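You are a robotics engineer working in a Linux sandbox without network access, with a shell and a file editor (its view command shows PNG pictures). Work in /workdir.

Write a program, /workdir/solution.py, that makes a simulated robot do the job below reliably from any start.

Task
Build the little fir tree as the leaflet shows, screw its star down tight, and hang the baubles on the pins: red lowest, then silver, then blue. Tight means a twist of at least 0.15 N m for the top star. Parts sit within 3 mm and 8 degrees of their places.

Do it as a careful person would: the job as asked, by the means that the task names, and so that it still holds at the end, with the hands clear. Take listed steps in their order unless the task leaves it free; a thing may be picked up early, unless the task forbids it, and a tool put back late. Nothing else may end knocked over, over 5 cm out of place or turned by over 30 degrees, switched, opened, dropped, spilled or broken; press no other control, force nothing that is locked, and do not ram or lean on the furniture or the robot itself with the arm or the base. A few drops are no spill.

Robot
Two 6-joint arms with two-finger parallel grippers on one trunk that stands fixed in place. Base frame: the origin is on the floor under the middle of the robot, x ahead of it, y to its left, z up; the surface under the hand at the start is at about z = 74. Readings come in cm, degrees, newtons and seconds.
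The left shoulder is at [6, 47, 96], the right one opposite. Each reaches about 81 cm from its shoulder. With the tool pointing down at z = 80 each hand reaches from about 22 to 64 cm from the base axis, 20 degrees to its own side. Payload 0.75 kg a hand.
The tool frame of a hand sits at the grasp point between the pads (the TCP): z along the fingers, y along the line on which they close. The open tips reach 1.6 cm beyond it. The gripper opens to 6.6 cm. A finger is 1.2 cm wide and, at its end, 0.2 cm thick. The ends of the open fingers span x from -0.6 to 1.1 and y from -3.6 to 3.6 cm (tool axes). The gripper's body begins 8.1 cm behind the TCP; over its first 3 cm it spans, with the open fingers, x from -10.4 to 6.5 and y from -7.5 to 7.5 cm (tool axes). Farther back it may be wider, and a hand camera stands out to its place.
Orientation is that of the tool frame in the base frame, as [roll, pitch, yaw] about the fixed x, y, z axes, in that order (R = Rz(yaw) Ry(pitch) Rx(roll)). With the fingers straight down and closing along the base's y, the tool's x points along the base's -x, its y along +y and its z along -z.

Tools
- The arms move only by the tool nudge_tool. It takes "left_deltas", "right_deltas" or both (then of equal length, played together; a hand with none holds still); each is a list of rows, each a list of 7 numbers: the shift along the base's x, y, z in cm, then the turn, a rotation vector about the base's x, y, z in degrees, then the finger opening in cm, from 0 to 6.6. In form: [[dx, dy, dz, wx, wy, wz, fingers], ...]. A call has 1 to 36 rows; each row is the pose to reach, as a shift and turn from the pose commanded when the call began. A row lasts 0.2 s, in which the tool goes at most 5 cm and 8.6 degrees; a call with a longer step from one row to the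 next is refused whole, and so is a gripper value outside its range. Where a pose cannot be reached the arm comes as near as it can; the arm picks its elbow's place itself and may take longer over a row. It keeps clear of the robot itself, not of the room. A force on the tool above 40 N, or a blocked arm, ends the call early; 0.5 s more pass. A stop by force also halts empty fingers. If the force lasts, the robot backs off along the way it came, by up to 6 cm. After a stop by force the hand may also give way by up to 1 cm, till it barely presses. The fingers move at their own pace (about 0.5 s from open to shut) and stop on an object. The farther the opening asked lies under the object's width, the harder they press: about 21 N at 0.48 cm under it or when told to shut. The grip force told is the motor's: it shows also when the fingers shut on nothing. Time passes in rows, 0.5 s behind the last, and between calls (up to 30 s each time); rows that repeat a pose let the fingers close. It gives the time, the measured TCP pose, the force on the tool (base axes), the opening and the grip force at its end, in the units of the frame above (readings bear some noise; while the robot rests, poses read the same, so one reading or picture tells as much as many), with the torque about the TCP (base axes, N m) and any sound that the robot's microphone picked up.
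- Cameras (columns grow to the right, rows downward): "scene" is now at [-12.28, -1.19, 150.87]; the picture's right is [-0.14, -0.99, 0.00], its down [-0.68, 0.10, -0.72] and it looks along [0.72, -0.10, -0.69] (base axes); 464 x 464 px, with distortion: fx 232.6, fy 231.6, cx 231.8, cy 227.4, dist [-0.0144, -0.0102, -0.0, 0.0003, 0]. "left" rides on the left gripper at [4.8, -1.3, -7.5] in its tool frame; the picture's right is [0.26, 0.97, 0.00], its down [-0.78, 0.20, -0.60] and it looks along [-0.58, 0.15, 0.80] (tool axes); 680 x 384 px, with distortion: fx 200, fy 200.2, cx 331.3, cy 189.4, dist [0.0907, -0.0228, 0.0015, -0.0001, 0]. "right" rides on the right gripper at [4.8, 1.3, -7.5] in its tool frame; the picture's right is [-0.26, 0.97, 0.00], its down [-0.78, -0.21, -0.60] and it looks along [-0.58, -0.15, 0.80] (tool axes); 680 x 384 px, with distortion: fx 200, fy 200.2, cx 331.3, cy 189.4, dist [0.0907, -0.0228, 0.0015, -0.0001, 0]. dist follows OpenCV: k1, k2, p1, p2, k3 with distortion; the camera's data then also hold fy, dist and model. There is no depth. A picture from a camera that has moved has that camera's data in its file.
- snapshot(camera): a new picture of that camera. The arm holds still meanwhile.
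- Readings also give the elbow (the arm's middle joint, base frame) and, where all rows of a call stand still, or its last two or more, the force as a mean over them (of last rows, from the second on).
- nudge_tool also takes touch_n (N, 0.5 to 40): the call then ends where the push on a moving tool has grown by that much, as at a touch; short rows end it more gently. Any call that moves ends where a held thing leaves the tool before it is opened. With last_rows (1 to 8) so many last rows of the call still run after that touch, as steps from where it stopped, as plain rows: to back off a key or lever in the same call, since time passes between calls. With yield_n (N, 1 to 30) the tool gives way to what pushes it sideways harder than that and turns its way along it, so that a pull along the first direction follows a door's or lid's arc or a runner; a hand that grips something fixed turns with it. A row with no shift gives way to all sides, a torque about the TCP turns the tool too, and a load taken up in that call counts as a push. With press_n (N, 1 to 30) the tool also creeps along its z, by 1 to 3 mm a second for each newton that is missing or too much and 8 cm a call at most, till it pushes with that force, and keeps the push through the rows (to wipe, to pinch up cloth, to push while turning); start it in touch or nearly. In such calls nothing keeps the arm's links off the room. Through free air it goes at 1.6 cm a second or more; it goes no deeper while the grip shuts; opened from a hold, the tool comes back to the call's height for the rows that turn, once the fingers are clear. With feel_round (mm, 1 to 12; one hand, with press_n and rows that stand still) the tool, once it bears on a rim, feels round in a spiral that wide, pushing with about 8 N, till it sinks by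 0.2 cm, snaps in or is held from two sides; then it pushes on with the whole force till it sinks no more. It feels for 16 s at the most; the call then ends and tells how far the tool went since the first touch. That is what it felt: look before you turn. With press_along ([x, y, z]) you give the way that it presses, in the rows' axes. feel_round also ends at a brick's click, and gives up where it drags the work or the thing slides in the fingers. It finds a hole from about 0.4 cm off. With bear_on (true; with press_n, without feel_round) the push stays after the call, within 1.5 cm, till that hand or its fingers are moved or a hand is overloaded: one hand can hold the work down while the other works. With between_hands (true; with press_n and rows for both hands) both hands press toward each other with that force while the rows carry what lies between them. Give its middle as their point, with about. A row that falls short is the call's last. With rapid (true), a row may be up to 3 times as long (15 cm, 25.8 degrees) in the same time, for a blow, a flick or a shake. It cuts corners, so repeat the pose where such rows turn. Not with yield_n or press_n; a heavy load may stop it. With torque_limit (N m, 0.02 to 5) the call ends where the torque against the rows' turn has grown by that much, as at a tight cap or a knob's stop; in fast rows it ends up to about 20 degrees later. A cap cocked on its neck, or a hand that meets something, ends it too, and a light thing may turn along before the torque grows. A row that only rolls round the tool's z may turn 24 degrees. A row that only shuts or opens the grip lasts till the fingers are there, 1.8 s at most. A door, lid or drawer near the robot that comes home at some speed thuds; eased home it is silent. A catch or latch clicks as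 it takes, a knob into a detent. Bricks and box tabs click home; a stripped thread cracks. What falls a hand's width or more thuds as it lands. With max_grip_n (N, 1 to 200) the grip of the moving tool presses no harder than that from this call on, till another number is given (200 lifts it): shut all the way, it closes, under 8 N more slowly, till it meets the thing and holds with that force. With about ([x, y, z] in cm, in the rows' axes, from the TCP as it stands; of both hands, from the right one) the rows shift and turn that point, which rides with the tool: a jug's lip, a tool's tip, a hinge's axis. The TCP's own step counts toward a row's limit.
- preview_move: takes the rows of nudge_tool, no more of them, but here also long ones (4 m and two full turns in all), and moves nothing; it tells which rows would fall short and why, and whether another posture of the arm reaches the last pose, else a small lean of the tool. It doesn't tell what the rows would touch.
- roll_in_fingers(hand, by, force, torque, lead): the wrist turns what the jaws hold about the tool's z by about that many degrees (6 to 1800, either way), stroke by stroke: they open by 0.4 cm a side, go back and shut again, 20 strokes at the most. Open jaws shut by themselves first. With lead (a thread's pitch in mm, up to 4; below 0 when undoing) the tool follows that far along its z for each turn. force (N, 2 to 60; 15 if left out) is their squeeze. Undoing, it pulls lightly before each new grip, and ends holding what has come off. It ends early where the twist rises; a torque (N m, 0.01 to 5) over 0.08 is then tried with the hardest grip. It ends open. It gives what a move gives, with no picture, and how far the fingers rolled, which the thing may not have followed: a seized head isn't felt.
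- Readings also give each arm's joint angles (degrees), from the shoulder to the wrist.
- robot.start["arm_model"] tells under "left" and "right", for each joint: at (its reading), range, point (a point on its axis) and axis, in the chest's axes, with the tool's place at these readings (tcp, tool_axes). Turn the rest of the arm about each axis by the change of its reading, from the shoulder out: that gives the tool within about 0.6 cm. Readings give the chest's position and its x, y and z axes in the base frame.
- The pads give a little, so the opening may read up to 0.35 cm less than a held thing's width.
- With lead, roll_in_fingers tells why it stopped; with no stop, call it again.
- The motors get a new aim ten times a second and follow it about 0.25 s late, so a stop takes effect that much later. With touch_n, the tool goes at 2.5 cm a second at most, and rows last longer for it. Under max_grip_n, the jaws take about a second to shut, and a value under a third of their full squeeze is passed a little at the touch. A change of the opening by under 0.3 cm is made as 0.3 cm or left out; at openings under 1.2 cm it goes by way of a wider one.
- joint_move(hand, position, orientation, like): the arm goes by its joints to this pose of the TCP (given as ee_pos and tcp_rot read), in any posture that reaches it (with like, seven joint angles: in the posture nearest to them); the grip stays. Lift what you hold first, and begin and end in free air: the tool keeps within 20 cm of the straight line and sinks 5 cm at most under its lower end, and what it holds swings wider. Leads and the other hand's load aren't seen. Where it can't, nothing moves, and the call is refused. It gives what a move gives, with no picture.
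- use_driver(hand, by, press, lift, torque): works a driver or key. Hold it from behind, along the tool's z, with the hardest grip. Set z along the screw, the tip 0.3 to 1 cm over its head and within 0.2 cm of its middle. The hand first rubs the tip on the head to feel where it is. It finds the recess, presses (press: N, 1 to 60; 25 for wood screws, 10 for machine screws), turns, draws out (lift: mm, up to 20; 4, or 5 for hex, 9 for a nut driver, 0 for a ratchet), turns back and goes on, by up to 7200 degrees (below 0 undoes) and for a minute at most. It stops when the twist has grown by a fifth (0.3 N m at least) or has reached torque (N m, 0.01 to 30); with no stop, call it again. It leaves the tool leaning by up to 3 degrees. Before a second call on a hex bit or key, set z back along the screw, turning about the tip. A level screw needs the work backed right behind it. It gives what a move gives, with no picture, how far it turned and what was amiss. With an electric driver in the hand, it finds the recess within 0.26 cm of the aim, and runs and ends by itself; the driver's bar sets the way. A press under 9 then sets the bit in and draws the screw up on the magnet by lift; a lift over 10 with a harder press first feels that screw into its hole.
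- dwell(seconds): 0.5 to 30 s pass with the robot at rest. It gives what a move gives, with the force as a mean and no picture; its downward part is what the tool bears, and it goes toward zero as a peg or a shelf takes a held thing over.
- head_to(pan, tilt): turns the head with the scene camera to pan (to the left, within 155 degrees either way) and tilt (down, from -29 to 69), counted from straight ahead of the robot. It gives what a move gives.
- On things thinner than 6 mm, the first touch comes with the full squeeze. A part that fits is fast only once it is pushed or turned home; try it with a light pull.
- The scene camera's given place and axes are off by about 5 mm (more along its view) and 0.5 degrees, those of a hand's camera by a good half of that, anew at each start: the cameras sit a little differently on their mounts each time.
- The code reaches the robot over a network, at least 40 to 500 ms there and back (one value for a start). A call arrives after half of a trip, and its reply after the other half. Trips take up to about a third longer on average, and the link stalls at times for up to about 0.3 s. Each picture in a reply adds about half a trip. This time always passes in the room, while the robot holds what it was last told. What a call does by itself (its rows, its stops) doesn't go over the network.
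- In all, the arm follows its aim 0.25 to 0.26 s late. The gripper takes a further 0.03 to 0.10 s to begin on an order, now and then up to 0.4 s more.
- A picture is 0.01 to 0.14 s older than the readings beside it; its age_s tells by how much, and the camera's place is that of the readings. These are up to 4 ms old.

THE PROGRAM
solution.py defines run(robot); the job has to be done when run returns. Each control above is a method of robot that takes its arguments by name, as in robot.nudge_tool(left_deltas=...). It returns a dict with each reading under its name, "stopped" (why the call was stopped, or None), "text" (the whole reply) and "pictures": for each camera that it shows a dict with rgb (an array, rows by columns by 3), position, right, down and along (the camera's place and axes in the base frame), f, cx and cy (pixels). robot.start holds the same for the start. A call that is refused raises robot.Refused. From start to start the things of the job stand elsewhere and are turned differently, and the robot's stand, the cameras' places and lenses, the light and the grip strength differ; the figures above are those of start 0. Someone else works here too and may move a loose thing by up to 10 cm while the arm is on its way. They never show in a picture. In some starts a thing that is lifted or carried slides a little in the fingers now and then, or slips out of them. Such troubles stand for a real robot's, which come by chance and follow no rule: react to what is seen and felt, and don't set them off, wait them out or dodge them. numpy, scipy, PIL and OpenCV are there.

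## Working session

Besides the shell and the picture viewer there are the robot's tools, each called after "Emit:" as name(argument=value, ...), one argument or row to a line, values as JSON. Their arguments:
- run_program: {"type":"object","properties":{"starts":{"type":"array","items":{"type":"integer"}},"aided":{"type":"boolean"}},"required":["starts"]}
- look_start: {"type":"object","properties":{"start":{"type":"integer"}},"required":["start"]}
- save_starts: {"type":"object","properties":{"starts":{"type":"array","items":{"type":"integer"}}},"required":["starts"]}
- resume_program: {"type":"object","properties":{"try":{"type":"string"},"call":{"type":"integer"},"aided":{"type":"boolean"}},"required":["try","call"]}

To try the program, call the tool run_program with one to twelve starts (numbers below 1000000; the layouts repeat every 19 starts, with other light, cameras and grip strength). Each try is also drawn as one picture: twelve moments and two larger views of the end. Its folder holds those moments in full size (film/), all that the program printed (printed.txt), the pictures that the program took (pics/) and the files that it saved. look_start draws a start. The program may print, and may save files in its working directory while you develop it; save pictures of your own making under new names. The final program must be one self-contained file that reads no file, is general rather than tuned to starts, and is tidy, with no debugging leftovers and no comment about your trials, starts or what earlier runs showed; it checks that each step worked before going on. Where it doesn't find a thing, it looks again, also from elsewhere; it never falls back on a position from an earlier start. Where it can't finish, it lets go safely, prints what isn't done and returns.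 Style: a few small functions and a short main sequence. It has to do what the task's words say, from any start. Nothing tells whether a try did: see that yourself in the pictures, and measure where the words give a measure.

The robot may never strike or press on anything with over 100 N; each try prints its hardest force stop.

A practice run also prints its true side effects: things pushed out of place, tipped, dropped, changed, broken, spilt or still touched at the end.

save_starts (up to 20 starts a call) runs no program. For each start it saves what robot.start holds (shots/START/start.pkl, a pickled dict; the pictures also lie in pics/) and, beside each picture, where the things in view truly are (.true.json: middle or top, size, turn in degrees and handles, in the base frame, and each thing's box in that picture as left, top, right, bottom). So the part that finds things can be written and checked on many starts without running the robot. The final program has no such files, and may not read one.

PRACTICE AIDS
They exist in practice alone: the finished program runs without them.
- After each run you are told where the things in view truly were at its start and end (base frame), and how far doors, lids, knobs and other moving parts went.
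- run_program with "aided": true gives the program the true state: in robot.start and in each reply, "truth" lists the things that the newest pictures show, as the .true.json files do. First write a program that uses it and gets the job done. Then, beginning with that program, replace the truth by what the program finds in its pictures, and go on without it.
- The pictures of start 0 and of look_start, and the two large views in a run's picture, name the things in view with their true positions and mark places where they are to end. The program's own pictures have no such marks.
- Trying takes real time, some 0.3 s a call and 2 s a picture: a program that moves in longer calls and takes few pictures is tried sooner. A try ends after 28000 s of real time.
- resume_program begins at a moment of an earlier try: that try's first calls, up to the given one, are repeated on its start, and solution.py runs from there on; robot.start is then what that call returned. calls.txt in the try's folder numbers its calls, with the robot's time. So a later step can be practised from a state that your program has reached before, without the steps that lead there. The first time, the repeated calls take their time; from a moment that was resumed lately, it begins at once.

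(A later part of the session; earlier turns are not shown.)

```bash
cd /workdir; cat w/src/60_plans.py
```

```text
# ---------------------------------------------------------------- planning
# A way of doing something is made from a row of numbers between 0 and 1, and the search
# keeps the row whose poses leave most room. Poses come as [step along the way, row, 4, 4].

TIGHT, WIDE, HOVER = 0.4, 2.0, 6.0


@dataclass
class Stage:
    """Straight moves of one arm through these tool poses, each of which should keep its margin."""
    arm: Arm
    poses: np.ndarray
    opening: float
    obstacles: np.ndarray
    margins: tuple
    loaded: bool = False


def ease(room, stages, cost, bound):
    """For each row the least share of any margin that it keeps. Only the most promising are tried in full."""
    score = np.minimum(bound, 1.5) + np.zeros(len(cost))
    for stage in stages:
        leaps = np.abs(np.diff(stage.arm.solve(stage.poses), axis=0)).max((0, 2), initial=0)
        lowest = (stage.poses[..., 2, :3] @ hand_points(stage.opening).T).min(-1) + stage.poses[..., 2, 3]
        score = np.min([score, stage.arm.slack(stage.poses).min(0) / 6, (90 - leaps) / 10, (lowest.min(0) - TABLE) / TIGHT], 0)
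    tried = np.union1d(np.argsort(cost - score)[:150], np.flatnonzero(score > 0.6)[:200])
    result = score - 100
    for stage in stages:
        for poses, margin in zip(stage.poses, stage.margins):
            gaps = room.gap(stage.arm, poses[tried], stage.opening, stage.obstacles, stage.loaded)
            score[tried] = np.minimum(score[tried], gaps / margin)
    result[tried] = score[tried]
    return result


def choose(room, design, size, what, count=4000):
    """The best result of `design`, and its cost. `design` turns rows into (stages, cost, bound on ease, results)."""
    for _ in range(3):
        u = RANDOM.random((count, size))
        for scatter in (0.06, 0.04, 0.02, 0.01, 0):
            stages, cost, bound, results = design(u)
            cost = cost + np.zeros(len(u))
            eases = ease(room, stages, cost, bound)
            order = np.argsort(cost - np.minimum(3 * eases - 1.4, np.minimum(eases, 0.75 + 0.25 * eases)))[:10]
            u = np.clip(np.r_[u[order], np.tile(u[order], (8, 1)) + RANDOM.normal(size=(80, size)) * scatter], 0, 0.9999)
        if eases[order[0]] > 0.45:
            return results[..., order[0], :, :], cost[order[0]] + max(0, 1 - eases[order[0]])
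    raise Trouble(f'no room to {what}')


def backed(poses, *distances):
    return np.array([poses @ shift(-distance * Z) for distance in distances])


def raised(poses, *heights):
    return np.array([shift(np.multiply.outer(height, Z)) @ poses for height in heights])


def taking(room, arm, part, grip, grasps):
    """The stages, the cost and the bound on ease of picking the part up with these grasps."""
    tool = part.pose @ grasps
    stages = [Stage(arm, backed(tool, HOVER, 1.5, 0), grip.opening, room.obstacles(arm), (1.2, TIGHT, TIGHT)),
              Stage(arm, raised(tool, 0, 5), grip.width, room.obstacles(arm, [part]), (TIGHT, 1.2))]
    depth = (inverse(grasps) @ [0, 0, grip.anchor, 1])[:, 2]
    cost = 0.5 * depth + 0.6 * np.abs(tool[:, 2, 1])
    return stages, cost, (hand_gap(grasps, grip.width, part.kind.balls) + 0.5) / TIGHT


def blindness(arm, part, grasps):
    """A cost for grasps that hide a bauble's ring from the hand's own camera."""
    if part.kind not in BAUBLES:
        return 0.0
    sight = unit(place(grasps @ arm.mount) - RING * Z)
    line = with_radius(RING * Z + np.linspace(0.5, 6, 8)[:, None] * sight[:, None], 0.7)
    free = np.minimum(hand_gap(grasps, part.kind.grip.width, line), ball_gap(line, part.kind.balls[:1]))
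    return 0.5 * np.clip(-free, 0, 1)


def leaving(room, arm, part, target, tool):
    """The stages of bringing the part to its target along these tool poses, letting go and backing off."""
    opening, obstacles = target.grip.opening, np.r_[room.obstacles(skip=[part]), arm.partner.balls(arm.partner.rest)]
    return [Stage(arm, tool, target.grip.width, obstacles, (1.2,) + (TIGHT,) * (len(tool) - 1)),
            Stage(arm, backed(tool[-1], 0, 2.5, target.retreat), opening, obstacles, (TIGHT, TIGHT, 1.5))]


class Target:
    """Where a part is to go. `ways` makes its poses from the hover to the release, their cost and a bound on their ease."""
    size, grip, retreat = 0, None, 7.0

    def __init__(self, room, kind):
        self.room, self.kind, self.grip = room, kind, self.grip or kind.grip
        self.part = self.arm = self.grasp = None    # what was let go there, by which arm, and from which grasp


class OnPost(Target):
    """The seat of the stack's part number `level`."""
    size = 3

    def __init__(self, room, level):
        super().__init__(room, STACK[level])
        height = POT + 2 * sum(kind.rise for kind in STACK[:level]) + self.kind.rise
        self.seat = upright(height * Z, 90 * (level // 2 % 2))
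        self.entry = STUD + self.kind.rise - height

    def ways(self, u):
        if self.kind in BOUGHS:
            turned = spin(2, 180 * np.floor(2 * u[:, 0]))
        else:
            turned = spin(2, 360 * u[:, 0]) @ spin(0, 180 * np.floor(2 * u[:, 1]))
        drop = np.minimum(0.1 + 3 * u[:, 2], self.entry - 2.8).clip(0.1)
        return raised(self.room.stand.pose @ self.seat @ turned, self.entry + 1.5, (self.entry + drop) / 2, drop), 0.25 * drop, 9


class OnStud(Target):
    """The star's place on the tip of the stud, with room for its first turn."""
    size, grip, retreat = 1, BY_PLATE, 3.5
    TURNS = np.linspace(0, -300, 6)

    def ways(self, u):
        start = upright(place(self.room.stand.pose) + (STUD + STAR_FOOT) * Z, 360 * u[:, 0])
        return np.r_[raised(start, 1.5), start @ spin(2, self.TURNS[:, None])], 0, 9


class OnPin(Target):
    """The pin at one end (0 or 180 degrees) of a bough."""
    size = 4

    def __init__(self, room, tier, end):
        super().__init__(room, BAUBLES[tier])
        self.tier, self.end = tier, end

    @property
    def bough(self):
        return next(part for part in self.room.parts if part.kind is BOUGHS[self.tier])

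    @property
    def root(self):
        """The pose at the pin's root, with x along the pin."""
        return self.bough.pose @ spin(2, self.end) @ shift([self.bough.kind.reach + 0.1, 0, -0.07]) @ spin(1, -PIN_SLOPE)

    def ways(self, u):
        swing, twist, tip = (2 * u[:, :3] - 1).T * [[60], [35], [22]]
        hanging = spin(0, swing) @ spin(1, tip) @ spin(2, twist + 180 * np.floor(2 * u[:, 3])) @ shift(-RING * Z)
        way = np.array([self.root @ shift([along, 0, down]) @ hanging for along, down in ((4, 0), (2.2, 0), (0.75, 0), (0.7, -0.25))])
        return way, (swing / 70) ** 2 + (twist / 45) ** 2 + 0.3 * ((tip - 10) / 30) ** 2, 9


class OnTable(Target):
    """A free, flat spot away from the tree and the boughs' rests, where a part can be laid, if possible as it last lay."""
    size = 5

    def __init__(self, room, part):
        super().__init__(room, part.kind)
        self.load, self.lying = part, shift(-place(part.lay)) @ part.lay
        self.grip = ASKEW if part.kind in BOUGHS else self.grip

    def ways(self, u):
        room, tilt = self.room, (2 * u[:, 3:] - 1) ** 3 * (30 if self.kind in BOUGHS else 150)
        lying = spin(2, 360 * u[:, 2]) @ turn(np.c_[tilt, 0 * u[:, 0]]) @ self.lying
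        lowest = (lying[:, 2, :3] @ self.kind.balls[:, :3].T - self.kind.balls[:, 3]).min(1)
        spots = room.floor(np.c_[room.front + 8 + 26 * u[:, 0], 96 * u[:, 1] - 48, u[:, 0]])
        pose = shift(spots + np.outer(0.2 - lowest, Z)) @ lying
        reach = self.kind.reach + 2.5
        around = carry(pose, grid([-reach, -reach / 2, 0, reach / 2, reach], [-2.5, 2.5], [-2.5, 2.5]))
        flat = (np.ptp(room.floor(around)[..., 2], axis=1) < 0.1) & (around[..., 0].min(1) > room.front + 3)
        flat &= room.steps[0].gap(spots - 0.5 * Z) > 0
        apart = ball_gap(with_radius(around, 0.0), room.obstacles(skip=[self.load]))
        return raised(pose, 4, 0), length(tilt) / 60, np.minimum(apart / 2, length((spots - place(room.stand.pose))[:, :2]) - 16) - 9 * ~flat


class WorkSpot(Target):
    """A place on the table where both arms reach the whole tree and one comes straight down on its top."""
    size, YAW = 2, -30

    def ways(self, u):
        room, (left, right) = self.room, self.room.arms
        spots = np.c_[room.front + 6.5 + 20 * u[:, 0], 30 * u[:, 1] - 12, np.full(len(u), TABLE)]
        boards = np.min([step.gap(spots) for step in room.steps], 0)
        loose = ball_gap(with_radius(spots[:, None], 0.0), room.obstacles(skip=[room.stand]))
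        cost = 0.08 * length(spots - right.shoulder) + 0.15 * np.maximum(36 - spots[:, 0], 0) + 0.2 * np.maximum(10 - loose, 0)
        bound = np.minimum(boards - 5.7, 53.5 - length((spots - left.shoulder)[:, :2]))
        start = room.stand.lay
        way = [upright(spots + share * (place(start) - spots), self.YAW + share * (heading(start[:3, 0]) - self.YAW)) for share in (0.75, 0.5, 0.25, 0)]
        return np.r_[raised(np.array(way), 2.5)[0], way[-1:]], cost, bound


def plan_move(room, arm, part, target):
    """A grasp that both picks the part up and brings it to its target."""
    def design(u):
        grasps, (way, price, limit) = target.grip.grasps(u), target.ways(u[:, 4:])
        stages, cost, bound = taking(room, arm, part, target.grip, grasps)
        cost += price + blindness(arm, part, grasps)
        return stages + leaving(room, arm, part, target, way @ grasps), cost, np.minimum(bound, limit), grasps
    return choose(room, design, 4 + target.size, f'move the {part.kind.name}', count=12000)


def plan_way(room, arm, part, target):
    """The way to the target for a part as it sits in the hand, and its cost."""
    def design(u):
        way, cost, bound = target.ways(u)
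        return leaving(room, arm, part, target, way @ inverse(part.seat)), cost, bound, way
    return choose(room, design, target.size, f'place the {part.kind.name}', count=1500)


def plan_second_grasp(room, arm, part, first, target, here=False):
    """A grasp for the target that can be made while the other hand holds the part with the grasp `first`, maybe just `here`."""
    grip, holder = target.grip, with_radius(carry(first, hand_points(part.kind.grip.width)), 0.0)
    opened = with_radius(carry(first, hand_points(part.kind.grip.opening)), 0.0)

    def design(u):
        grasps, (way, cost, bound) = grip.grasps(u), target.ways(u[:, 4:])
        gaps = [hand_gap(grasps, grip.width, part.kind.balls) + 0.7, hand_gap(grasps, grip.opening, part.kind.balls),
                hand_gap(grasps, grip.width, opened), hand_gap(grasps, grip.width, holder)]
        gaps += [hand_gap(poses, grip.opening, holder) for poses in backed(grasps, 0, 2)]
        gaps.append(hand_gap(grasps, grip.width, carry_balls(first @ shift(-2 * Z) @ inverse(first), opened)))
        stages = leaving(room, arm, part, target, way @ grasps)
        if here:
            stages.append(Stage(arm, backed(part.pose @ grasps, HOVER, 0), grip.opening, room.obstacles(arm), (1.0, 0.1)))
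        return stages, cost + blindness(arm, part, grasps), np.minimum(np.min(gaps, 0) / TIGHT, bound), grasps
    return choose(room, design, 4 + target.size, f'take the {part.kind.name} over', count=3000)[0]


def plan_meeting(room, part, giver, first, second):
    """A pose of the part at which one hand can give it and the other can take it."""
    obstacles = room.obstacles(skip=[part])

    def design(u):
        poses = shift([28, -20, 84] + u[:, :3] * [26, 40, 30]) @ pointing(360 * u[:, 3], 180 * u[:, 4] - 90, 360 * u[:, 5])
        holds = ((giver, poses @ first), (giver.partner, poses @ second))
        stages = [Stage(arm, backed(tool, 0, HOVER), 4.0, obstacles, (2 * WIDE, WIDE)) for arm, tool in holds]
        one, two = (arm.links(tool) for arm, tool in holds)
        apart = length(one[:, :, None, :3] - two[:, None, :, :3]).min((1, 2)) - 8
        return stages, 0.02 * (poses[:, 2, 3] - 84), apart / 8, poses
    return choose(room, design, 6, f'hand the {part.kind.name} over', count=12000)[0]


def plan_pick(room, arm, part, liking=np.zeros(3)):
    """Any grasp that picks the part up; `liking` favours some directions of the tool."""
    def design(u):
        grasps = part.kind.grip.grasps(u)
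        stages, cost, bound = taking(room, arm, part, part.kind.grip, grasps)
        return stages, grasps[:, :3, 2] @ liking + cost, bound, grasps
    return choose(room, design, 4, f'pick the {part.kind.name} up', count=12000)[0]


def plan_handover(room, giver, part, target):
    """A grasp to pick the part up with, from which the other hand can take it to its target."""
    for _ in range(6):
        with contextlib.suppress(Trouble):
            first = plan_pick(room, giver, part, RANDOM.normal(size=3) * 0.4)
            plan_meeting(room, part, giver, first, plan_second_grasp(room, giver.partner, part, first, target))
            return first
    raise Trouble(f'no way to hand the {part.kind.name} over')


def plan_look(room, arm, point, distance, rise, earlier):
    """A tool pose whose camera has a free view down on the point, from another side than the earlier views."""
    obstacles = room.obstacles(arm)
    screens = obstacles[(length(obstacles[:, :3] - point) > 2.2) & (length(obstacles[:, :3] - point) < distance)]

    def design(u):
        aims = shift(point) @ pointing(360 * u[:, 0], rise + 50 * u[:, 1] - 25, 360 * u[:, 2]) @ shift(-distance * Z)
        tool = aims @ spin(1, 10 + 22 * u[:, 3]) @ spin(0, 70 * u[:, 4] - 35) @ shift(-place(arm.mount))
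        shares = np.linspace(0.3, 0.85, 6)
        sight = place(aims)[:, None] + shares[:, None] * (point - place(aims))[:, None]
        cone = with_radius(sight, 1.8 * shares)
        free = np.min([ball_gap(cone, screens), hand_gap(tool, arm.width, cone),
                       ball_gap(with_radius(carry(inverse(tool), sight), 1.8 * shares), room.load(arm))], 0)
        line = with_radius(point + np.linspace(1.4, 7, 8)[:, None] * unit(place(aims) - point)[:, None], 0.5)
        hidden = -np.minimum(ball_gap(line, screens[screens[:, 3] > 1]), hand_gap(arm.partner.pose, arm.partner.width, line))
        cost = np.abs(arm.solve(tool) - arm.goal).max(-1) / 250 + length(u[:, [1, 3, 4]] - 0.5) ** 2
        cost += np.maximum(-free, 0) + 2 * np.maximum(hidden, 0)
        cost += sum(np.maximum(50 - angle(place(aims) - point, view.eye - point), 0) / 25 for view in earlier)
        return [Stage(arm, tool[None], arm.width, obstacles, (WIDE,), loaded=True)], cost, 9, tool
    return choose(room, design, 5, 'look', count=6000)[0]
```

```bash
cd /workdir; cat w/src/70_moves.py
```

```text
# ------------------------------------------------------------------ moving

def travel(room, arm, pose):
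    """Takes the hand and its load through free air, by a short way that keeps clear of everything."""
    if not arm.exact:
        arm.jump(arm.pose)
    q, obstacles, options = arm.solve(pose), room.obstacles(arm), []
    lifts = np.outer([0, 5, 10, 16, 24], [0, -1, 0, 0, 0.5, 0])
    swerves = RANDOM.normal(size=(300, 6)) * np.outer(np.linspace(0.3, 1.6, 300), [12, 12, 15, 25, 20, 25])
    for detour in np.r_[lifts, swerves]:
        path = np.r_[[arm.goal], arm.joint_path(q, detour, count=5)]
        poses = arm.pose_at(path)
        gaps = room.gap(arm, poses, max(arm.width, arm.opening), obstacles, loaded=True)
        gone = np.r_[0, np.cumsum(length(np.diff(place(poses), axis=0)))]
        needed = np.minimum(WIDE, np.minimum(gaps[0] + 0.2 * gone, gaps[-1] + 0.2 * (gone[-1] - gone)) - 0.2)
        slack = np.minimum(path - arm.LOW, arm.HIGH - path).min(-1)
        options.append((min((gaps - needed).min(), slack.min() - min(slack[0] - 0.5, -3)), path))
        if options[-1][0] >= 0:
            break
    spare, path = max(options, key=lambda option: option[0])
    if spare < -1:
        LOG.stuck = getattr(LOG, 'stuck', []) + [(copy.deepcopy(state()), arm.side, pose, spare, arm.width, arm.partner.joints)]; pickle.dump(LOG.stuck, open('stuck.pkl', 'wb'))
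        raise Trouble(f'no free way for the {arm.side} arm')
    arm.follow(np.r_[path[1:], path[-1:]])


def park(room, *arms):
    for arm in arms:
        if length(place(arm.pose) - place(arm.rest)) > 2:
            travel(room, arm, arm.rest)


@contextlib.contextmanager
def way_back(arm, pose):
    """Takes the hand straight back to this pose if there is trouble."""
    try:
        yield
    except Trouble:
        arm.line(pose, step=0.8)
        raise


# ----------------------------------------------------------------- looking

SWEEP = [(57, 33, 88, 40, 110), (55, 26, 88, 85, 120), (25, 21, 88, 45, 120), (36, 20, 89, 30, 115), (37, 42, 88, 35, 120),
         (25, 49, 94, -5, 70), (30, 22, 91, -35, 90), (54, 23, 89, -70, 95), (57, 26, 88, -100, 110), (59, 25, 90, -130, 120),
         (41, 20, 90, -145, 70), (57, 46, 88, -105, 100), (46, 49, 90, -95, 85), (28, 39, 87, -90, 120)]


def glances(room, arm, point, count=2, distance=13.0, rise=55.0):
    """New views of the point from different sides. They also tell how the hand's load sits."""
    views, held = [], []
    for _ in range(count):
        travel(room, arm, plan_look(room, arm, point, distance, rise, views))
        view = arm.look()
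        views.append(view.without(carry_balls(arm.pose, room.load(arm))))
        held.append(view.within(arm.pose))
    for part in room.on(arm):
        refit_held(part, held)
    return views


def refit(part, views):
    """Corrects the pose of a loose part; tells whether the views show it about there."""
    pose = fit(part.kind.shape, part.pose, views, (0.5, 0.5, 0.5, 20, 20, 20), reach=0.4)
    score = merit(part.kind, pose, views)
    if score < SURE:
        score, pose = max((score + 0.05, pose), identify(part.kind, place(part.pose), views), key=lambda guess: guess[0])
    if score > LIKELY:
        part.put(pose, part.base)
    return score > LIKELY


def refit_held(part, views):
    """Corrects how the part sits in the hand, from views that are counted from that hand."""
    roll = 15 if part.kind in BAUBLES or (part.kind is STAR and part.base.width > 2) else 1.5
    part.seat = search(part.kind, part.seat, views, (0.6, 0.04, 0.6, roll, 15, roll))


def cross_check(part, views):
    """Corrects how the part sits in the hand with the other hand's views; returns these, shifted to agree with the holder."""
    holder, anchor = part.base, shift(part.kind.grip.anchor * Z)
    seen = search(part.kind, part.pose, views, (0.4, 0.4, 0.4, 12, 12, 12))
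    views = [view.within(shift(place(seen @ anchor) - place(part.pose @ anchor))) for view in views]
    refit_held(part, [view.within(holder.pose) for view in [holder.look(), *views]])
    return views


def second_opinion(room, part, point, rise):
    """The free hand's views of the held part at its work; none if it can't get there."""
    helper, views = part.base.partner, []
    with contextlib.suppress(Trouble):
        views = cross_check(part, glances(room, helper, point, rise=rise))
    park(room, helper)
    return views


def tree_shape(room):
    """The edges of the bare post and of the two topmost things below it."""
    stack = sorted(room.on(room.stand), key=lambda part: part.seat[2, 3])
    covered = max([POT] + [part.seat[2, 3] + part.kind.rise for part in stack])
    below = [STAND.blob] + [posed(part.kind.shape, part.seat) for part in stack if part.kind in STACK]
    return np.concatenate([STAND.shape[STAND.shape[:, 2] > covered]] + below[-2:])


def refit_tree(room, views):
    """Corrects the stand's pose; tells whether the views show it about there."""
    shape, start = tree_shape(room), shift((TABLE - room.stand.pose[2, 3]) * Z) @ room.stand.pose
    wide, close = grid(*2 * [np.linspace(-3, 3, 25)], [0]), grid(*2 * [np.linspace(-0.8, 0.8, 9)], np.linspace(-0.4, 0.4, 5))
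    guesses = [best_of(shape, shift(close) @ guess, views, 1) for guess in (start, best_of(shape, shift(wide) @ start, views, 2))]
    poses = np.array([fit(shape, guess, views, (0.4, 0.4, 0.2, 0.1, 0.1, 1.0), reach=0.25) for guess in guesses])
    scores = np.maximum(*(evidence(edges_, poses, views)[0] for edges_ in (shape, shape[length(shape[:, :2]) < 1.7])))
    pose, found = poses[scores.argmax()], scores.max() > 0.23
    LOG.score = scores
    if found:
        room.stand.put(upright(place(pose), heading(pose[:3, 0])))
    return found


def spot_pot(room):
    """Where the head's camera sees the stand's pot."""
    view = View(room.robot.snapshot(camera='scene')['pictures']['scene'])
    xs = np.arange(18, 70, 0.4)
    points = grid(xs, np.arange(-36, 36, 0.4), [TABLE + POT - 1])
    red = np.nan_to_num(STAND.likeness(tints_at(points, [view], within=200))).reshape(len(xs), -1)
    radii = length(grid(*[0.4 * np.arange(-22, 23)] * 2)).reshape(45, 45)
    score = cv2.filter2D(red, -1, (radii < 6) - 0.5 * ((radii > 7) & (radii < 9)), borderType=cv2.BORDER_CONSTANT)
    return points[score.argmax()] * [1, 1, 0] + TABLE * Z


def find_tree(room, arm):
    """Finds the stand and its turn wherever it now is."""
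    park(room, *room.arms)
    room.stand.put(upright(spot_pot(room), heading(room.stand.pose[:3, 0])))
    views = glances(room, arm, place(room.stand.pose) + (16 if len(room.on(room.stand)) > 3 else 12) * Z, 3, 17.0, 40.0)
    before, limit = room.stand.pose, 90 if len(room.on(room.stand)) > 1 else 45
    shifts = shift(grid(*2 * [np.linspace(-1.8, 1.8, 13)], [0]))
    room.stand.put(best_of(tree_shape(room), shifts[:, None] @ before @ spin(2, np.arange(-limit, limit, 4)), views, 2))
    refit_tree(room, views)
    room.stand.put(best_of(tree_shape(room), upright(place(room.stand.pose), heading(before[:3, 0]) + np.arange(-limit, limit)), views, 0))
    if not refit_tree(room, views):
        room.stand.put(before)
        raise Trouble('the stand is not to be seen')
    return views


def look_at_tree(room, arm, height=POST - 1.5):
    """Measures the tree's place with the arm that is to work on it; returns the views."""
    views = glances(room, arm, place(room.stand.pose) + height * Z, rise=35.0)
    return views if refit_tree(room, views) else find_tree(room, arm)


def add_found(room, floor, views, least):
    """Looks in the views for all parts that are not known."""
    missing = list(KIT)
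    for part in room.parts[1:]:
        missing.remove(part.kind)
    taken = room.mistaken + [place(part.pose) for part in room.parts]
    room.parts += [Part(*found) for found in census(missing, floor, views, taken, least)]


def sweep(room):
    """Views of the whole table, each arm on its own side."""
    views = []
    for arm in room.arms:
        park(room, arm.partner)
        for x, y, z, towards, pitch in SWEEP:
            poses = shift([x, y * arm.sign, z] + np.outer(range(12), [-0.5, 1.5 * arm.sign, 0.3])) @ pointing(towards * arm.sign, pitch)
            free = (room.gap(arm, poses, OPEN, room.obstacles(arm)) > WIDE) & (arm.slack(poses) > -3)
            if free.any():
                travel(room, arm, poses[free.argmax()])
                views.append(arm.look())
    return views


def nearer_arm(room, point):
    return room.arms[int(point[1] < place(room.stand.pose)[1] + 3)]


def inspect(room, part):
    """Looks closely at a loose part and its neighbours, and searches round it if it is gone. Returns the arm and its views."""
    point = place(part.pose)
    arm = nearer_arm(room, point)
    park(room, arm.partner)
    views = glances(room, arm, point, distance=13.0 + 0.4 * part.kind.reach)
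    if not refit(part, views):
        room.parts.remove(part)
        add_found(room, room.floor_near(point, 16), views + glances(room, arm, point, 4, 22.0, 65.0), LIKELY)
        room.mistaken = room.mistaken[-3:] + [point]
        raise Trouble(f'the {part.kind.name} is not where it was')
    for other in room.on(None):
        if other is not part and length(place(other.pose) - point) < 6:
            refit(other, views)
    return arm, views


# ---------------------------------------------------------------- handling

def close_on(arm, part, grip):
    arm.grip(0)
    if abs(arm.width - grip.width + 0.1) > 0.4:
        arm.grip(grip.opening)
        raise Trouble(f'the {arm.side} hand missed the {part.kind.name}')


def take(room, arm, part, grip, grasp, views):
    """Closes the fingers on the part, after a last look from just before it."""
    hover, arm.opening = part.pose @ grasp @ shift(-HOVER * Z), grip.opening
    travel(room, arm, hover)
    views = [*views, arm.look()]
    pose = search(part.kind, part.pose, views, (0.3, 0.3, 0.3, 1.5, 1.5, 1.5))
    if part.kind.shown(pose, views[-1:]) < 0.17:
        raise Trouble(f'the {part.kind.name} is not where it was')
    with way_back(arm, hover):
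        arm.line(*backed(pose @ grasp, 1.5, 0), step=0.9)
        close_on(arm, part, grip)
    part.base, part.seat = arm, inverse(grasp)


def feel(arm, part):
    """Looks how the part sits in the hand; tells whether that is as before."""
    before = part.seat
    refit_held(part, [arm.look().within(arm.pose)])
    change = difference(part.seat, before)
    return length(change[:3]) < 0.3 and length(change[3:]) < 6


def pick(room, arm, part, grip, grasp, views):
    take(room, arm, part, grip, grasp, views)
    arm.line(shift(5 * Z) @ arm.pose_at(arm.goal), step=1.2)
    feel(arm, part)


def present(room, part, target):
    """Brings the held part to the start of its way to the target; returns that way."""
    arm = part.base
    for _ in range(3):
        way = plan_way(room, arm, part, target)[0]
        travel(room, arm, shift(unit(place(way[0]) - place(way[1]))) @ way[0] @ inverse(part.seat))
        if feel(arm, part):
            break
    arm.line(way[0] @ inverse(part.seat), step=0.4)
    return way


def let_go(part, target, base):
    """Opens the fingers and backs off."""
    arm = part.base
    target.part, target.arm, target.grasp = part, arm, inverse(part.seat)
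    arm.grip(target.grip.opening)
    part.put(part.pose, base)
    arm.line(*backed(arm.pose_at(arm.goal), 2.5, target.retreat), step=1.2)


def lay_down(room, part):
    target = OnTable(room, part)
    part.base.line(present(room, part, target)[-1] @ inverse(part.seat), step=1.0)
    let_go(part, target, None)


def put_aside(room, part):
    """Moves a loose part to a free spot; tells whether there was room."""
    arm, views = inspect(room, part)
    target = OnTable(room, part)
    grasp = cost_of(plan_move, room, arm, part, target)[0]
    if grasp is not None:
        pick(room, arm, part, target.grip, grasp, views)
        lay_down(room, part)
    return grasp is not None


def hand_over(room, part, target):
    giver, taker = part.base, part.base.partner
    park(room, taker)
    second = plan_second_grasp(room, taker, part, inverse(part.seat), target)
    travel(room, giver, plan_meeting(room, part, giver, inverse(part.seat), second) @ inverse(part.seat))
    views = glances(room, taker, place(part.pose @ shift((part.kind in BAUBLES) * RING * Z)), rise=20.0)
    cross_check(part, views)
    take(room, taker, part, target.grip, plan_second_grasp(room, taker, part, inverse(part.seat), target, here=True), views)
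    giver.grip(part.kind.grip.opening)
    giver.line(*backed(giver.pose_at(giver.goal), 2, HOVER), step=1.2)
    feel(taker, part)
    park(room, giver)


def cost_of(plan, *arguments):
    """The result and the cost of a plan; the cost is infinite if there is none."""
    try:
        return plan(*arguments)
    except Trouble:
        return None, np.inf


def pick_for(room, part, target):
    """Picks a loose part up, if possible with a grasp that suits its target; tells whether there was room."""
    arm, views = inspect(room, part)
    grasp, cost = cost_of(plan_move, room, arm, part, target)
    grip = target.grip
    if cost > 1.8:
        with contextlib.suppress(Trouble):
            grasp, grip = plan_handover(room, arm, part, target), part.kind.grip
    if grasp is not None:
        pick(room, arm, part, grip, grasp, views)
    return grasp is not None


def fetch(room, target):
    """Gets a part for the target into a hand that can take it there."""
    part = next((part for arm in room.arms for part in room.on(arm)), None)
    if part and part.kind is not target.kind:
        lay_down(room, part)
    if not part or not part.base:
        parts = [part for part in room.nearest(place(room.stand.pose)) if part.kind is target.kind]
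        if not parts:
            add_found(room, room.floor_near(0 * X, 99), sweep(room), POSSIBLE)
            raise Trouble(f'no {target.kind.name} was in sight')
        part = next((part for part in parts if pick_for(room, part, target)), None)
        if not part:
            any(put_aside(room, other) for other in room.nearest(place(parts[0].pose))[:3])
            raise Trouble(f'there was no room to pick the {target.kind.name} up')
    if abs(part.base.width - target.grip.width) > 0.6 or cost_of(plan_way, room, part.base, part, target)[1] > 1.8:
        hand_over(room, part, target)
    park(room, part.base.partner)
    return part
```

```bash
cd /workdir; cat w/src/80_job.py; cat w/log.py w/x4.py
```

```text
# ----------------------------------------------------------------- the job

def survey(room):
    """Calibrates the arms and finds the furniture and the parts."""
    for arm in room.arms:
        arm.jump(arm.rest)
    room.stand = Part(STAND, upright(spot_pot(room)))
    room.parts = [room.stand]
    room.solids += [block([0, 120], [-90, 90], [0, TABLE + 6]), Hull(np.r_[grid([57, 99], [-45, 45], [TABLE]), grid([73, 99], [-45, 45], [102])])]
    room.keep_out = with_radius(raised(room.stand.pose, 10, 13)[:, :3, 3], 8.0)
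    views = sweep(room)
    for arm in room.arms:
        park(room, *room.arms)
        room.stand.put(upright(spot_pot(room)))
        room.keep_out = with_radius(raised(room.stand.pose, 9, 12, 15, 18)[:, :3, 3], 3.0)
        views += glances(room, arm, place(room.stand.pose) + 12 * Z, 4, 19.0, 42.0)
    park(room, *room.arms)
    calibrate(room.arms, views)
    for arm in room.arms:
        balance(arm, [view for view in views if view.arm is arm])
    room.solids, room.keep_out = list(FIXTURES), np.zeros((0, 4))
    map_furniture(room, views)
    refit_tree(room, views[-8:])
    add_found(room, room.floor_near(0 * X, 99), views, POSSIBLE)
    LOG.views = views


def move_stand(room):
    """Sets the stand where both arms reach the whole tree."""
    stand, target, arm = room.stand, WorkSpot(room, STAND), room.arms[RANDOM.integers(2)]
    for part in room.on(None):
        if ball_gap(part.balls, with_radius(between(place(stand.pose), [36, 3, TABLE], 1.0), 7.5)) < 0:
            put_aside(room, part)
    views = find_tree(room, arm)
    stand.put(upright(place(stand.pose), target.YAW + wrap(heading(stand.pose[:3, 0]) - target.YAW, 90)))
    take(room, arm, stand, STAND.grip, plan_move(room, arm, stand, target)[0], views)
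    try:
        arm.line(shift(2.5 * Z) @ arm.pose_at(arm.goal), step=1.2)
        arm.line(*plan_way(room, arm, stand, target)[0] @ inverse(stand.seat), step=1.0)
    finally:
        let_go(stand, target, None)
        stand.put(upright([*place(stand.pose)[:2], TABLE], heading(stand.pose[:3, 0])))
    look_at_tree(room, arm)


def lose(room, part):
    """Notes that the part must have fallen; it will be looked for below where it was."""
    part.put(shift(room.floor(place(part.pose)[None])[0] + Z))


def sink(part, pose, enough):
    """Lowers the part towards this pose, wiggling it where it catches; tells whether it got below the height `enough`."""
    arm, phase = part.base, np.linspace(0, 4 * np.pi, 17)
    swing = np.c_[np.cos(phase), np.sin(phase), np.zeros((17, 3)), 20 * np.sin(1.5 * phase)]
    arm.line(pose @ inverse(part.seat), step=0.4)
    for size in (0.1, 0.18, 0.26, 0.34):
        if part.pose[2, 3] > enough:
            arm.line(*moved(pose, size * swing) @ inverse(part.seat), pose @ inverse(part.seat))
    return part.pose[2, 3] < enough


def slide_on(room, target):
    """Fetches the next part and slides it down the post."""
    part = fetch(room, target)
    arm = part.base
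    look_at_tree(room, arm)
    way = present(room, part, target)
    top, end = way[0, 2, 3] - 1.5, way[-1, 2, 3]
    shoulder = top - (STUD - POST) - 1.2
    stops = top - 1.2, *np.linspace(shoulder, min(shoulder, end), 1 + int(max(shoulder - end + 2.4, 0) / 2.5))
    with way_back(arm, way[0] @ inverse(part.seat)):
        for stop in stops:
            if not sink(part, shift((stop - end) * Z) @ way[-1], max(stop + 0.6, top - target.entry + 0.25)):
                break
        if part.pose[2, 3] > top - 0.6:
            raise Trouble(f'the {part.kind.name} does not go onto the post')
    arm.line(arm.pose)
    let_go(part, target, room.stand)


def height_on_post(room, target, views):
    """Finds the part on the post; returns how far above its seat it is, or None if it isn't there."""
    part, seat = target.part, place(room.stand.pose @ target.seat)
    poses = raised(shift(seat - place(part.pose)) @ part.pose, *np.arange(0, target.entry, 0.15))
    pose = poses[np.argmax(part.kind.shown(poses, views, 1) + 0.05 * (np.arange(len(poses)) == 0))]
    part.put(fit(part.kind.shape, pose, views, (0.2, 0.2, 0.3, 3, 3, 5), reach=0.3), room.stand)
    return part.pose[2, 3] - seat[2] if part.kind.shown(part.pose, views) > 0.25 else None


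def stack(room, target):
    """Puts the next part on the post and checks its seat."""
    if not target.part:
        slide_on(room, target)
    part, arm = target.part, target.arm
    views = glances(room, arm, place(room.stand.pose @ target.seat), rise=35.0)
    height = height_on_post(room, target, views)
    if height is None:
        views = find_tree(room, arm) + glances(room, arm, place(room.stand.pose @ target.seat), rise=35.0)
        height = height_on_post(room, target, views)
    if height is None:
        target.part = None
        lose(room, part)
        raise Trouble(f'the {part.kind.name} is not on the post')
    if height > 0.3:
        take(room, arm, part, target.grip, target.grasp, views)
        target.part = None
        arm.line(shift((target.entry + 1.5 - height) * Z) @ arm.pose_at(arm.goal), step=0.8)
        raise Trouble(f'the {part.kind.name} stuck on the post')
    part.seat = upright(place(target.seat), heading(part.seat[:3, 0]))


# ---------------------------------------------------------------- the star

TIGHT_TWIST = 0.21      # N m as read, which includes the wrist's own friction
LAST_ROLL = 150


def start_star(room, target):
    """Fetches the star, dabs it about until the stud is in its hole, and gives it a first turn."""
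    star = fetch(room, target)
    arm = star.base
    look_at_tree(room, arm, STUD - 1)
    present(room, star, target)
    views = second_opinion(room, star, place(room.stand.pose) + (STUD + 1) * Z, rise=15.0)
    if views:
        refit_tree(room, views)
    tip = upright(place(room.stand.pose) + (STUD + STAR_FOOT) * Z, heading(star.pose[:3, 0]))
    grasp = inverse(star.seat)
    with way_back(arm, arm.pose):
        for offset in np.r_[[0 * X], circle(0.13, 0, 6), [0 * X], circle(0.26, 0, 12)]:
            arm.line(*raised(shift(offset) @ tip, 0.5, 0.2, -0.75) @ grasp, step=0.25)
            if star.pose[2, 3] < tip[2, 3] - 0.35:
                break
            arm.line(shift(offset + 0.5 * Z) @ tip @ grasp, step=0.4)
        else:
            raise Trouble('the star does not go onto the stud')
    try:
        arm.line(*upright([*place(star.pose)[:2], tip[2, 3] - 1.25], heading(tip[:3, 0]) + target.TURNS) @ grasp)
        arm.line(arm.pose)
    finally:
        let_go(star, target, room.stand)


def star_height(room, target, views):
    """Finds the star on the tree; returns how far it is above the top bough."""
    star, seat = target.part, place(room.stand.pose) + (POT + 2 * sum(kind.rise for kind in STACK) + STAR_FOOT) * Z
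    poses = raised(upright(seat, np.arange(0, 180, 4)), 0, 0.25, 0.5).reshape(-1, 4, 4)
    pose = fit(STAR.shape, poses[STAR.shown(poses, views, 1).argmax()], views, (0.2, 0.2, 0.3, 1, 1, 5), reach=0.3)
    if STAR.shown(pose, views) < 0.25:
        target.part = None
        lose(room, star)
        raise Trouble('the star is not on the stud')
    star.put(upright(place(pose), heading(pose[:3, 0])), room.stand)
    return pose[2, 3] - seat[2]


def screw(arm, star):
    """Turns the held star down, half a turn at a time, until it resists. Pressing keeps the stand from turning too soon."""
    axis, grasp = shift(place(star.pose)), shift(-place(star.pose)) @ arm.pose
    start, end = 0.0, arm.roll(arm.pose) - LAST_ROLL

    def turned(yaw, press=0.0):
        return shift(-press * Z) @ axis @ spin(2, yaw) @ grasp

    def resists(yaw):
        arm.line(turned(yaw, 1.0))
        return arm.torque[2] > TIGHT_TWIST

    for _ in range(14):
        for yaw in np.linspace(start, end, int((start - end) / 20) + 2):
            if resists(yaw) and resists(yaw - 8):
                return
        axis, start = shift(-0.05 * Z) @ axis, end + 180
        arm.line(turned(end), step=0.5)
        arm.grip(OPEN)
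        arm.line(*turned(np.linspace(end, start, 7)))
        close_on(arm, star, BY_PLATE)
    raise Trouble('the star does not get tight')


def crown(room, target):
    """Screws the star down tight and checks its seat."""
    if not target.part:
        start_star(room, target)
    star, arm = target.part, target.arm
    views = look_at_tree(room, arm, STUD)
    star_height(room, target, views)
    grasps = BY_PLATE.grasps(np.array([[0, 0, 0, 0.5], [0.5, 0, 0, 0.5]]))
    take(room, arm, star, BY_PLATE, grasps[np.abs(arm.roll(star.pose @ grasps) + 70).argmin()], views)
    try:
        screw(arm, star)
        arm.line(arm.pose)
    finally:
        let_go(star, target, room.stand)
    if star_height(room, target, find_tree(room, arm)) > 0.25:
        raise Trouble('the star is not down on the top bough')


# ------------------------------------------------------------- the baubles

def refit_pin(room, target, views):
    """Corrects the tree's pose from views of the target's pin; tells whether they show it."""
    bough = target.bough
    shape = bough.kind.shape[length(carry(bough.pose, bough.kind.shape[:, :3]) - place(target.root)) < 5]
    shifts = shift(grid(*3 * [np.linspace(-0.5, 0.5, 5)]))
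    guess = best_of(shape, shifts[:, None] @ bough.pose @ spin(2, np.arange(-12, 12.1, 1.5)), views, 1)
    pose = fit(shape, guess, views, (0.3, 0.3, 0.3, 0.3, 0.3, 2), reach=0.25)
    LOG.score = evidence(shape, pose, views)[0]
    found = evidence(shape, pose, views)[0] > 0.25
    if found:
        room.stand.put(pose @ inverse(bough.seat))
    return found


def look_at_pin(room, arm, target, drop=0.0):
    """Measures the pin's place with the arm that is to work on it; returns the views."""
    for _ in range(2):
        views = glances(room, arm, place(target.root) - drop * Z, rise=35.0)
        if refit_pin(room, target, views):
            return views
        find_tree(room, arm)
    raise Trouble('the pin is not to be seen')


def hang_on(room, target):
    """Fetches a bauble and slips its ring over the pin."""
    part = fetch(room, target)
    arm = part.base
    views = look_at_pin(room, arm, target)
    present(room, part, target)
    refit_pin(room, target, views + second_opinion(room, part, place(part.pose @ shift(RING * Z)), rise=35.0))
    way = present(room, part, target)
    with way_back(arm, arm.pose):
        arm.line(*way[1:3] @ inverse(part.seat), step=0.4)
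        feel(arm, part)
        if length(place(inverse(target.root) @ part.pose @ shift(RING * Z))[1:]) > 0.7:
            raise Trouble(f'the ring of the {part.kind.name} missed the pin')
        arm.line(way[3] @ inverse(part.seat), step=0.4)
    let_go(part, target, room.stand)


def hangs(room, target, views):
    part, spots = target.part, carry(target.root, between(0 * X, 1.6 * X, 0.2)) - (RING + 0.5) * Z
    poses = upright(spots[:, None], heading(target.root[:3, 0]) + np.arange(-60, 61, 15)).reshape(-1, 4, 4)
    pose = fit(part.kind.shape, poses[part.kind.shown(poses, views, 1).argmax()], views, (0.3, 0.3, 0.3, 8, 8, 20), reach=0.3)
    part.put(pose, room.stand)
    LOG.score = merit(part.kind, pose, views)
    return merit(part.kind, pose, views) > 0.25


def decorate(room, target):
    """Hangs a bauble on the pin, if it has none, and checks that it is there."""
    if not target.part:
        hang_on(room, target)
    park(room, target.arm.partner)
    if not hangs(room, target, look_at_pin(room, target.arm, target, drop=1.2)):
        lose(room, target.part)
        target.part = None
        raise Trouble(f'the {target.kind.name} does not hang on its pin')


# ------------------------------------------------------- the main sequence

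def recover(room):
    """Notes what has slipped out of the fingers."""
    for arm in room.arms:
        for part in room.on(arm):
            arm.grip(0)
            if arm.width < 0.3:
                lose(room, part)
                arm.grip(OPEN)


def attempt(room, step, *arguments, tries=8):
    """Does a step of the job, again if need be; tells whether it worked."""
    for _ in range(tries):
        try:
            step(room, *arguments)
            return True
        except (Trouble, room.robot.Refused) as trouble:
            print(trouble)
            recover(room)
    return False


def stand_back(room):
    """Lays down what the hands still hold and takes them clear."""
    for arm in room.arms:
        for part in room.on(arm):
            attempt(room, lay_down, part, tries=2)
        attempt(room, park, arm, tries=2)


def job(room):
    """The steps in their order, each as its words, its function and that function's arguments."""
    pins = [OnPin(room, tier, end) for tier in range(3) for end in (0, 180)]
    return [('find the parts', survey), ('set the stand within reach', move_stand),
            *[(f'put the {kind.name} on the post', stack, OnPost(room, level)) for level, kind in enumerate(STACK)],
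            ('screw the star down', crown, OnStud(room, STAR)),
            *[(f'hang a {pin.kind.name}', decorate, pin) for pin in pins],
            *[(f'check a {pin.kind.name}', decorate, pin) for pin in pins]]


def run(robot):
    room = Room(robot)
    steps = job(room)
    while steps and attempt(room, *steps[0][1:]):
        steps.pop(0)
    stand_back(room)
    print('Not done: ' + ', '.join(step[0] for step in steps) if steps else 'The tree is built and decorated.')


import time,traceback,pickle
warnings.simplefilter('ignore')
np.set_printoptions(precision=2, suppress=True, linewidth=200)
class LOG: f=None; n=0; t=0; calls=0; room=None; truth=None; tiles=[]; sheets=0
def log(*a):
    if not LOG.f: LOG.f=open('log.txt','w')
    builtins.print(f'{LOG.calls} {LOG.t:.0f}s',*a,file=LOG.f,flush=True)
def _virtual(v,centre,half,n=200):
    z=unit(centre-v.eye); x=unit(v.pose[:3,0]-z*(v.pose[:3,0]@z)); y=np.cross(z,x); d=length(centre-v.eye)
    g=(np.arange(n)+.5)/n*2*half-half; P=centre+g[None,:,None]*x+g[:,None,None]*y
    uv=v.project(P).astype(np.float32); im=cv2.remap(v.rgb,uv[...,0],uv[...,1],cv2.INTER_CUBIC)
    def pr(p):
        q=p-v.eye; s=d/(q@z); return (np.stack([q@x*s,q@y*s],-1)+half)/(2*half)*n-.5
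    return im,pr
def tile(v,items,centre,half,label):
    im,pr=_virtual(v,centre,half)
    for shape,pose in items:
        p,_,_,w=outline(shape,pose,v.eye)
        for u in pr(p[w>0]):
            if np.all(abs(u)<5000): cv2.circle(im,(int(round(u[0]*8)),int(round(u[1]*8))),6,(255,0,255),-1,cv2.LINE_AA,3)
    cv2.putText(im,f'{LOG.calls} {label}',(2,12),0,.4,(255,255,0)); LOG.tiles.append(im)
def dump():
    if LOG.tiles: np.savez_compressed('tiles.npz',t=np.array([cv2.imencode('.jpg',t)[1] for t in LOG.tiles],object))
def state():
    room=LOG.room; idx=lambda b: None if b is None else 'stand' if b is room.stand else b.side
    return dict(call=LOG.calls,start=getattr(LOG,'start',None) or {k:room.robot.start[k] if k!='pictures' else {c:{a:b for a,b in p.items() if a!='rgb'} for c,p in room.robot.start[k].items()} for k in ('arm_model','chest position','pictures')},parts=[(p.kind.name,idx(p.base),p.seat) for p in room.parts],front=room.front,steps=[h.hull.points for h in room.steps],solids=[h.hull.points for h in room.solids],
      arms=[{k:getattr(a,k) for k in ('gains','offsets','mount','given_mount','level','aim','goal','exact','opening')} for a in room.arms])
STATES=[]
def mark(name): STATES.append((name,state())); log('MARK',name,'cpu %.0f'%time.process_time()); dump(); pickle.dump(STATES,open('states.pkl','wb'))
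def restore(robot,S):
    class R: start=dict(robot.start,**S['start'])
    R.start['pictures']={c:dict(p) for c,p in S['start']['pictures'].items()}
    room=Room(R); room.robot=robot; room.front=S['front']; room.steps=[Hull(p) for p in S['steps']]; room.solids=[Hull(p) for p in S['solids']]
    for a,d in zip(room.arms,S['arms']): a.robot=robot; a.__dict__.update(d)
    room.parts=[Part(KINDS[n],T) for n,b,T in S['parts']]; room.stand=[p for p in room.parts if p.kind is STAND][0]
    for p,(n,b,T) in zip(room.parts,S['parts']): p.base={None:None,'stand':room.stand,'left':room.arms[0],'right':room.arms[1]}[b]
    LOG.room=room; LOG.calls=S['call']; LOG.start=S['start']; return room
KINDS={k.name:k for k in KIT+[STAND]}
class Spy:
    def __init__(s,r): s.r=r; s.start=r.start; s.Refused=r.Refused
    def __getattr__(s,k):
        def f(**kw):
            r=getattr(s.r,k)(**kw); LOG.calls+=1; LOG.t=r.get('time',LOG.t); LOG.last=r
            t=r.get('truth')
            if t: LOG.truth=t.get('things',[]) if isinstance(t,dict) else t
            txt=[l for l in r['text'].split('\n') if any(w in l.lower() for w in ('sound','heard','thud','click','crack','short'))]
            if r['stopped'] or txt: log('  !!',k,r['stopped'],txt)
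            return r
        return f
def spy(name,before=None,after=None):
    f=globals()[name]
    def g(*a,**k):
        b=before(*a,**k) if before else None
        r=f(*a,**k)
        if after: after(r,b,*a,**k)
        return r
    globals()[name]=g
def _refit(r,b,part,views):
    log('refit',part.kind.name,r,'%.2f'%merit(part.kind,part.pose,views),place(part.pose),difference(part.pose,b)); tile(views[-1],[(part.kind.shape,part.pose)],place(part.pose),3+part.kind.reach*.8,'fit')
spy('refit',lambda part,views:part.pose,_refit)
def _held(r,b,part,views):
    log('held',part.kind.name,len(views),'%.2f'%merit(part.kind,part.seat,views),difference(part.seat,b)); tile(views[-1],[(part.kind.shape,part.seat)],place(part.seat),3+part.kind.reach*.3,'held')
spy('refit_held',lambda part,views:part.seat,_held)
def _tree(r,b,room,views):
    log('tree',r,LOG.score,place(room.stand.pose),'%.1f'%heading(room.stand.pose[:3,0]),difference(room.stand.pose,b)[[0,1,2,5]]); tile(views[-1],[(STAND.shape,room.stand.pose)],place(room.stand.pose)+16.5*Z,4,'tree')
spy('refit_tree',lambda room,views:room.stand.pose,_tree)
def _pm(r,b,room,arm,part,target): log('plan',part.kind.name,arm.side,'cost %.2f'%r[1],'pitch %.0f'%(90-angle((part.pose@r[0])[:3,2],-Z)))
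spy('plan_move',None,_pm)
def lag(arm): return place(arm.pose) - place(arm.pose_at(arm.goal))
spy('close_on',None,lambda r,b,arm,part,grip:log('closed',part.kind.name,arm.side,arm.width,lag(arm)))
spy('plan_way',None,lambda r,b,room,arm,part,target:log('way cost %.2f'%r[1]))
spy('spot_pot',None,lambda r,b,room:log('pot',r))
spy('sink',lambda *a:LOG.calls,lambda r,b,part,pose,enough:(LOG.calls-b>1 or not r) and log('  WIGGLES',LOG.calls-b-1,r,pose[2,3]-TABLE-part.kind.rise,lag(part.base)))
def _h(r,b,room,target,views): part=target.part; log('height',r and round(r,2),'%.2f'%part.kind.shown(part.pose,views),difference(part.seat,target.seat)); tile(views[-1],[(part.kind.shape,part.pose)],place(part.pose),3,'seat')
spy('height_on_post',None,_h)
def _b(r,b,room,target,views): log('bough',r,'%.2f'%LOG.score,difference(target.bough.pose,b)); [tile(v,[(target.bough.kind.shape,target.bough.pose)],place(target.root),3,'pin') for v in views]
spy('refit_pin',lambda room,target,views:target.bough.pose,_b)
def _g(r,b,room,target,views): part=target.part; log('hangs',r,'%.2f'%LOG.score,(inverse(target.root)@part.pose@shift(RING*Z))[:3,3]); tile(views[-1],[(part.kind.shape,part.pose)],place(part.pose)+Z,3.5,'hangs')
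spy('hangs',None,_g)
spy('add_found',lambda room,*a:len(room.parts),lambda r,b,room,*a:log('found',len(room.parts),[(p.kind.name,place(p.pose).round(1).tolist()) for p in room.parts[b:]] if b>1 else ''))
spy('hand_over',lambda *a:log('handover'))
def _s(r,b,room,target,views): log('star height %.2f'%r,'%.2f'%STAR.shown(target.part.pose,views),place(target.part.seat)); tile(views[-1],[(STAR.shape,target.part.pose)],place(target.part.pose)-Z,3.5,'star')
spy('star_height',None,_s)
def _cc(r,b,part,views):
    log('cross',r[0].eye-views[0].eye,'%.2f'%part.kind.shown(part.pose,r))
    for v in r: tile(v,[(part.kind.shape,part.pose)],place(part.pose)+part.pose[:3,2]*(part.kind in BAUBLES),3.5,'cross')
spy('cross_check',None,_cc)
spy('let_go',lambda part,target,base:log('let go',part.kind.name,part.base.side,'lag',lag(part.base),'f',part.base.force,place(inverse(target.root)@part.pose@shift(RING*Z)) if hasattr(target,'root') else ''))
spy('screw',lambda *a:LOG.calls,lambda r,b,arm,star:log('screwed',LOG.calls-b,'tq',arm.torque,difference(arm.pose,arm.pose_at(arm.goal))))
def _att(r,b,room,step,*a,**k):
    LOG.room=room; LOG.steps=getattr(LOG,'steps',0)+1
    if step not in (park,lay_down): mark(f'{LOG.steps}{"" if r else " FAILED"} {step.__name__} {a[0].kind.name if a else ""}'.strip())
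spy('attempt',lambda room,*a,**k:setattr(LOG,'room',room),_att)
def print(*a): log('PRINT',*a)
import builtins
def guarded(f):
    def run(robot):
        try: f(Spy(robot))
        except Exception: log(traceback.format_exc()); builtins.print(traceback.format_exc()[-400:])
        dump()
    return run
run=guarded(run)
```

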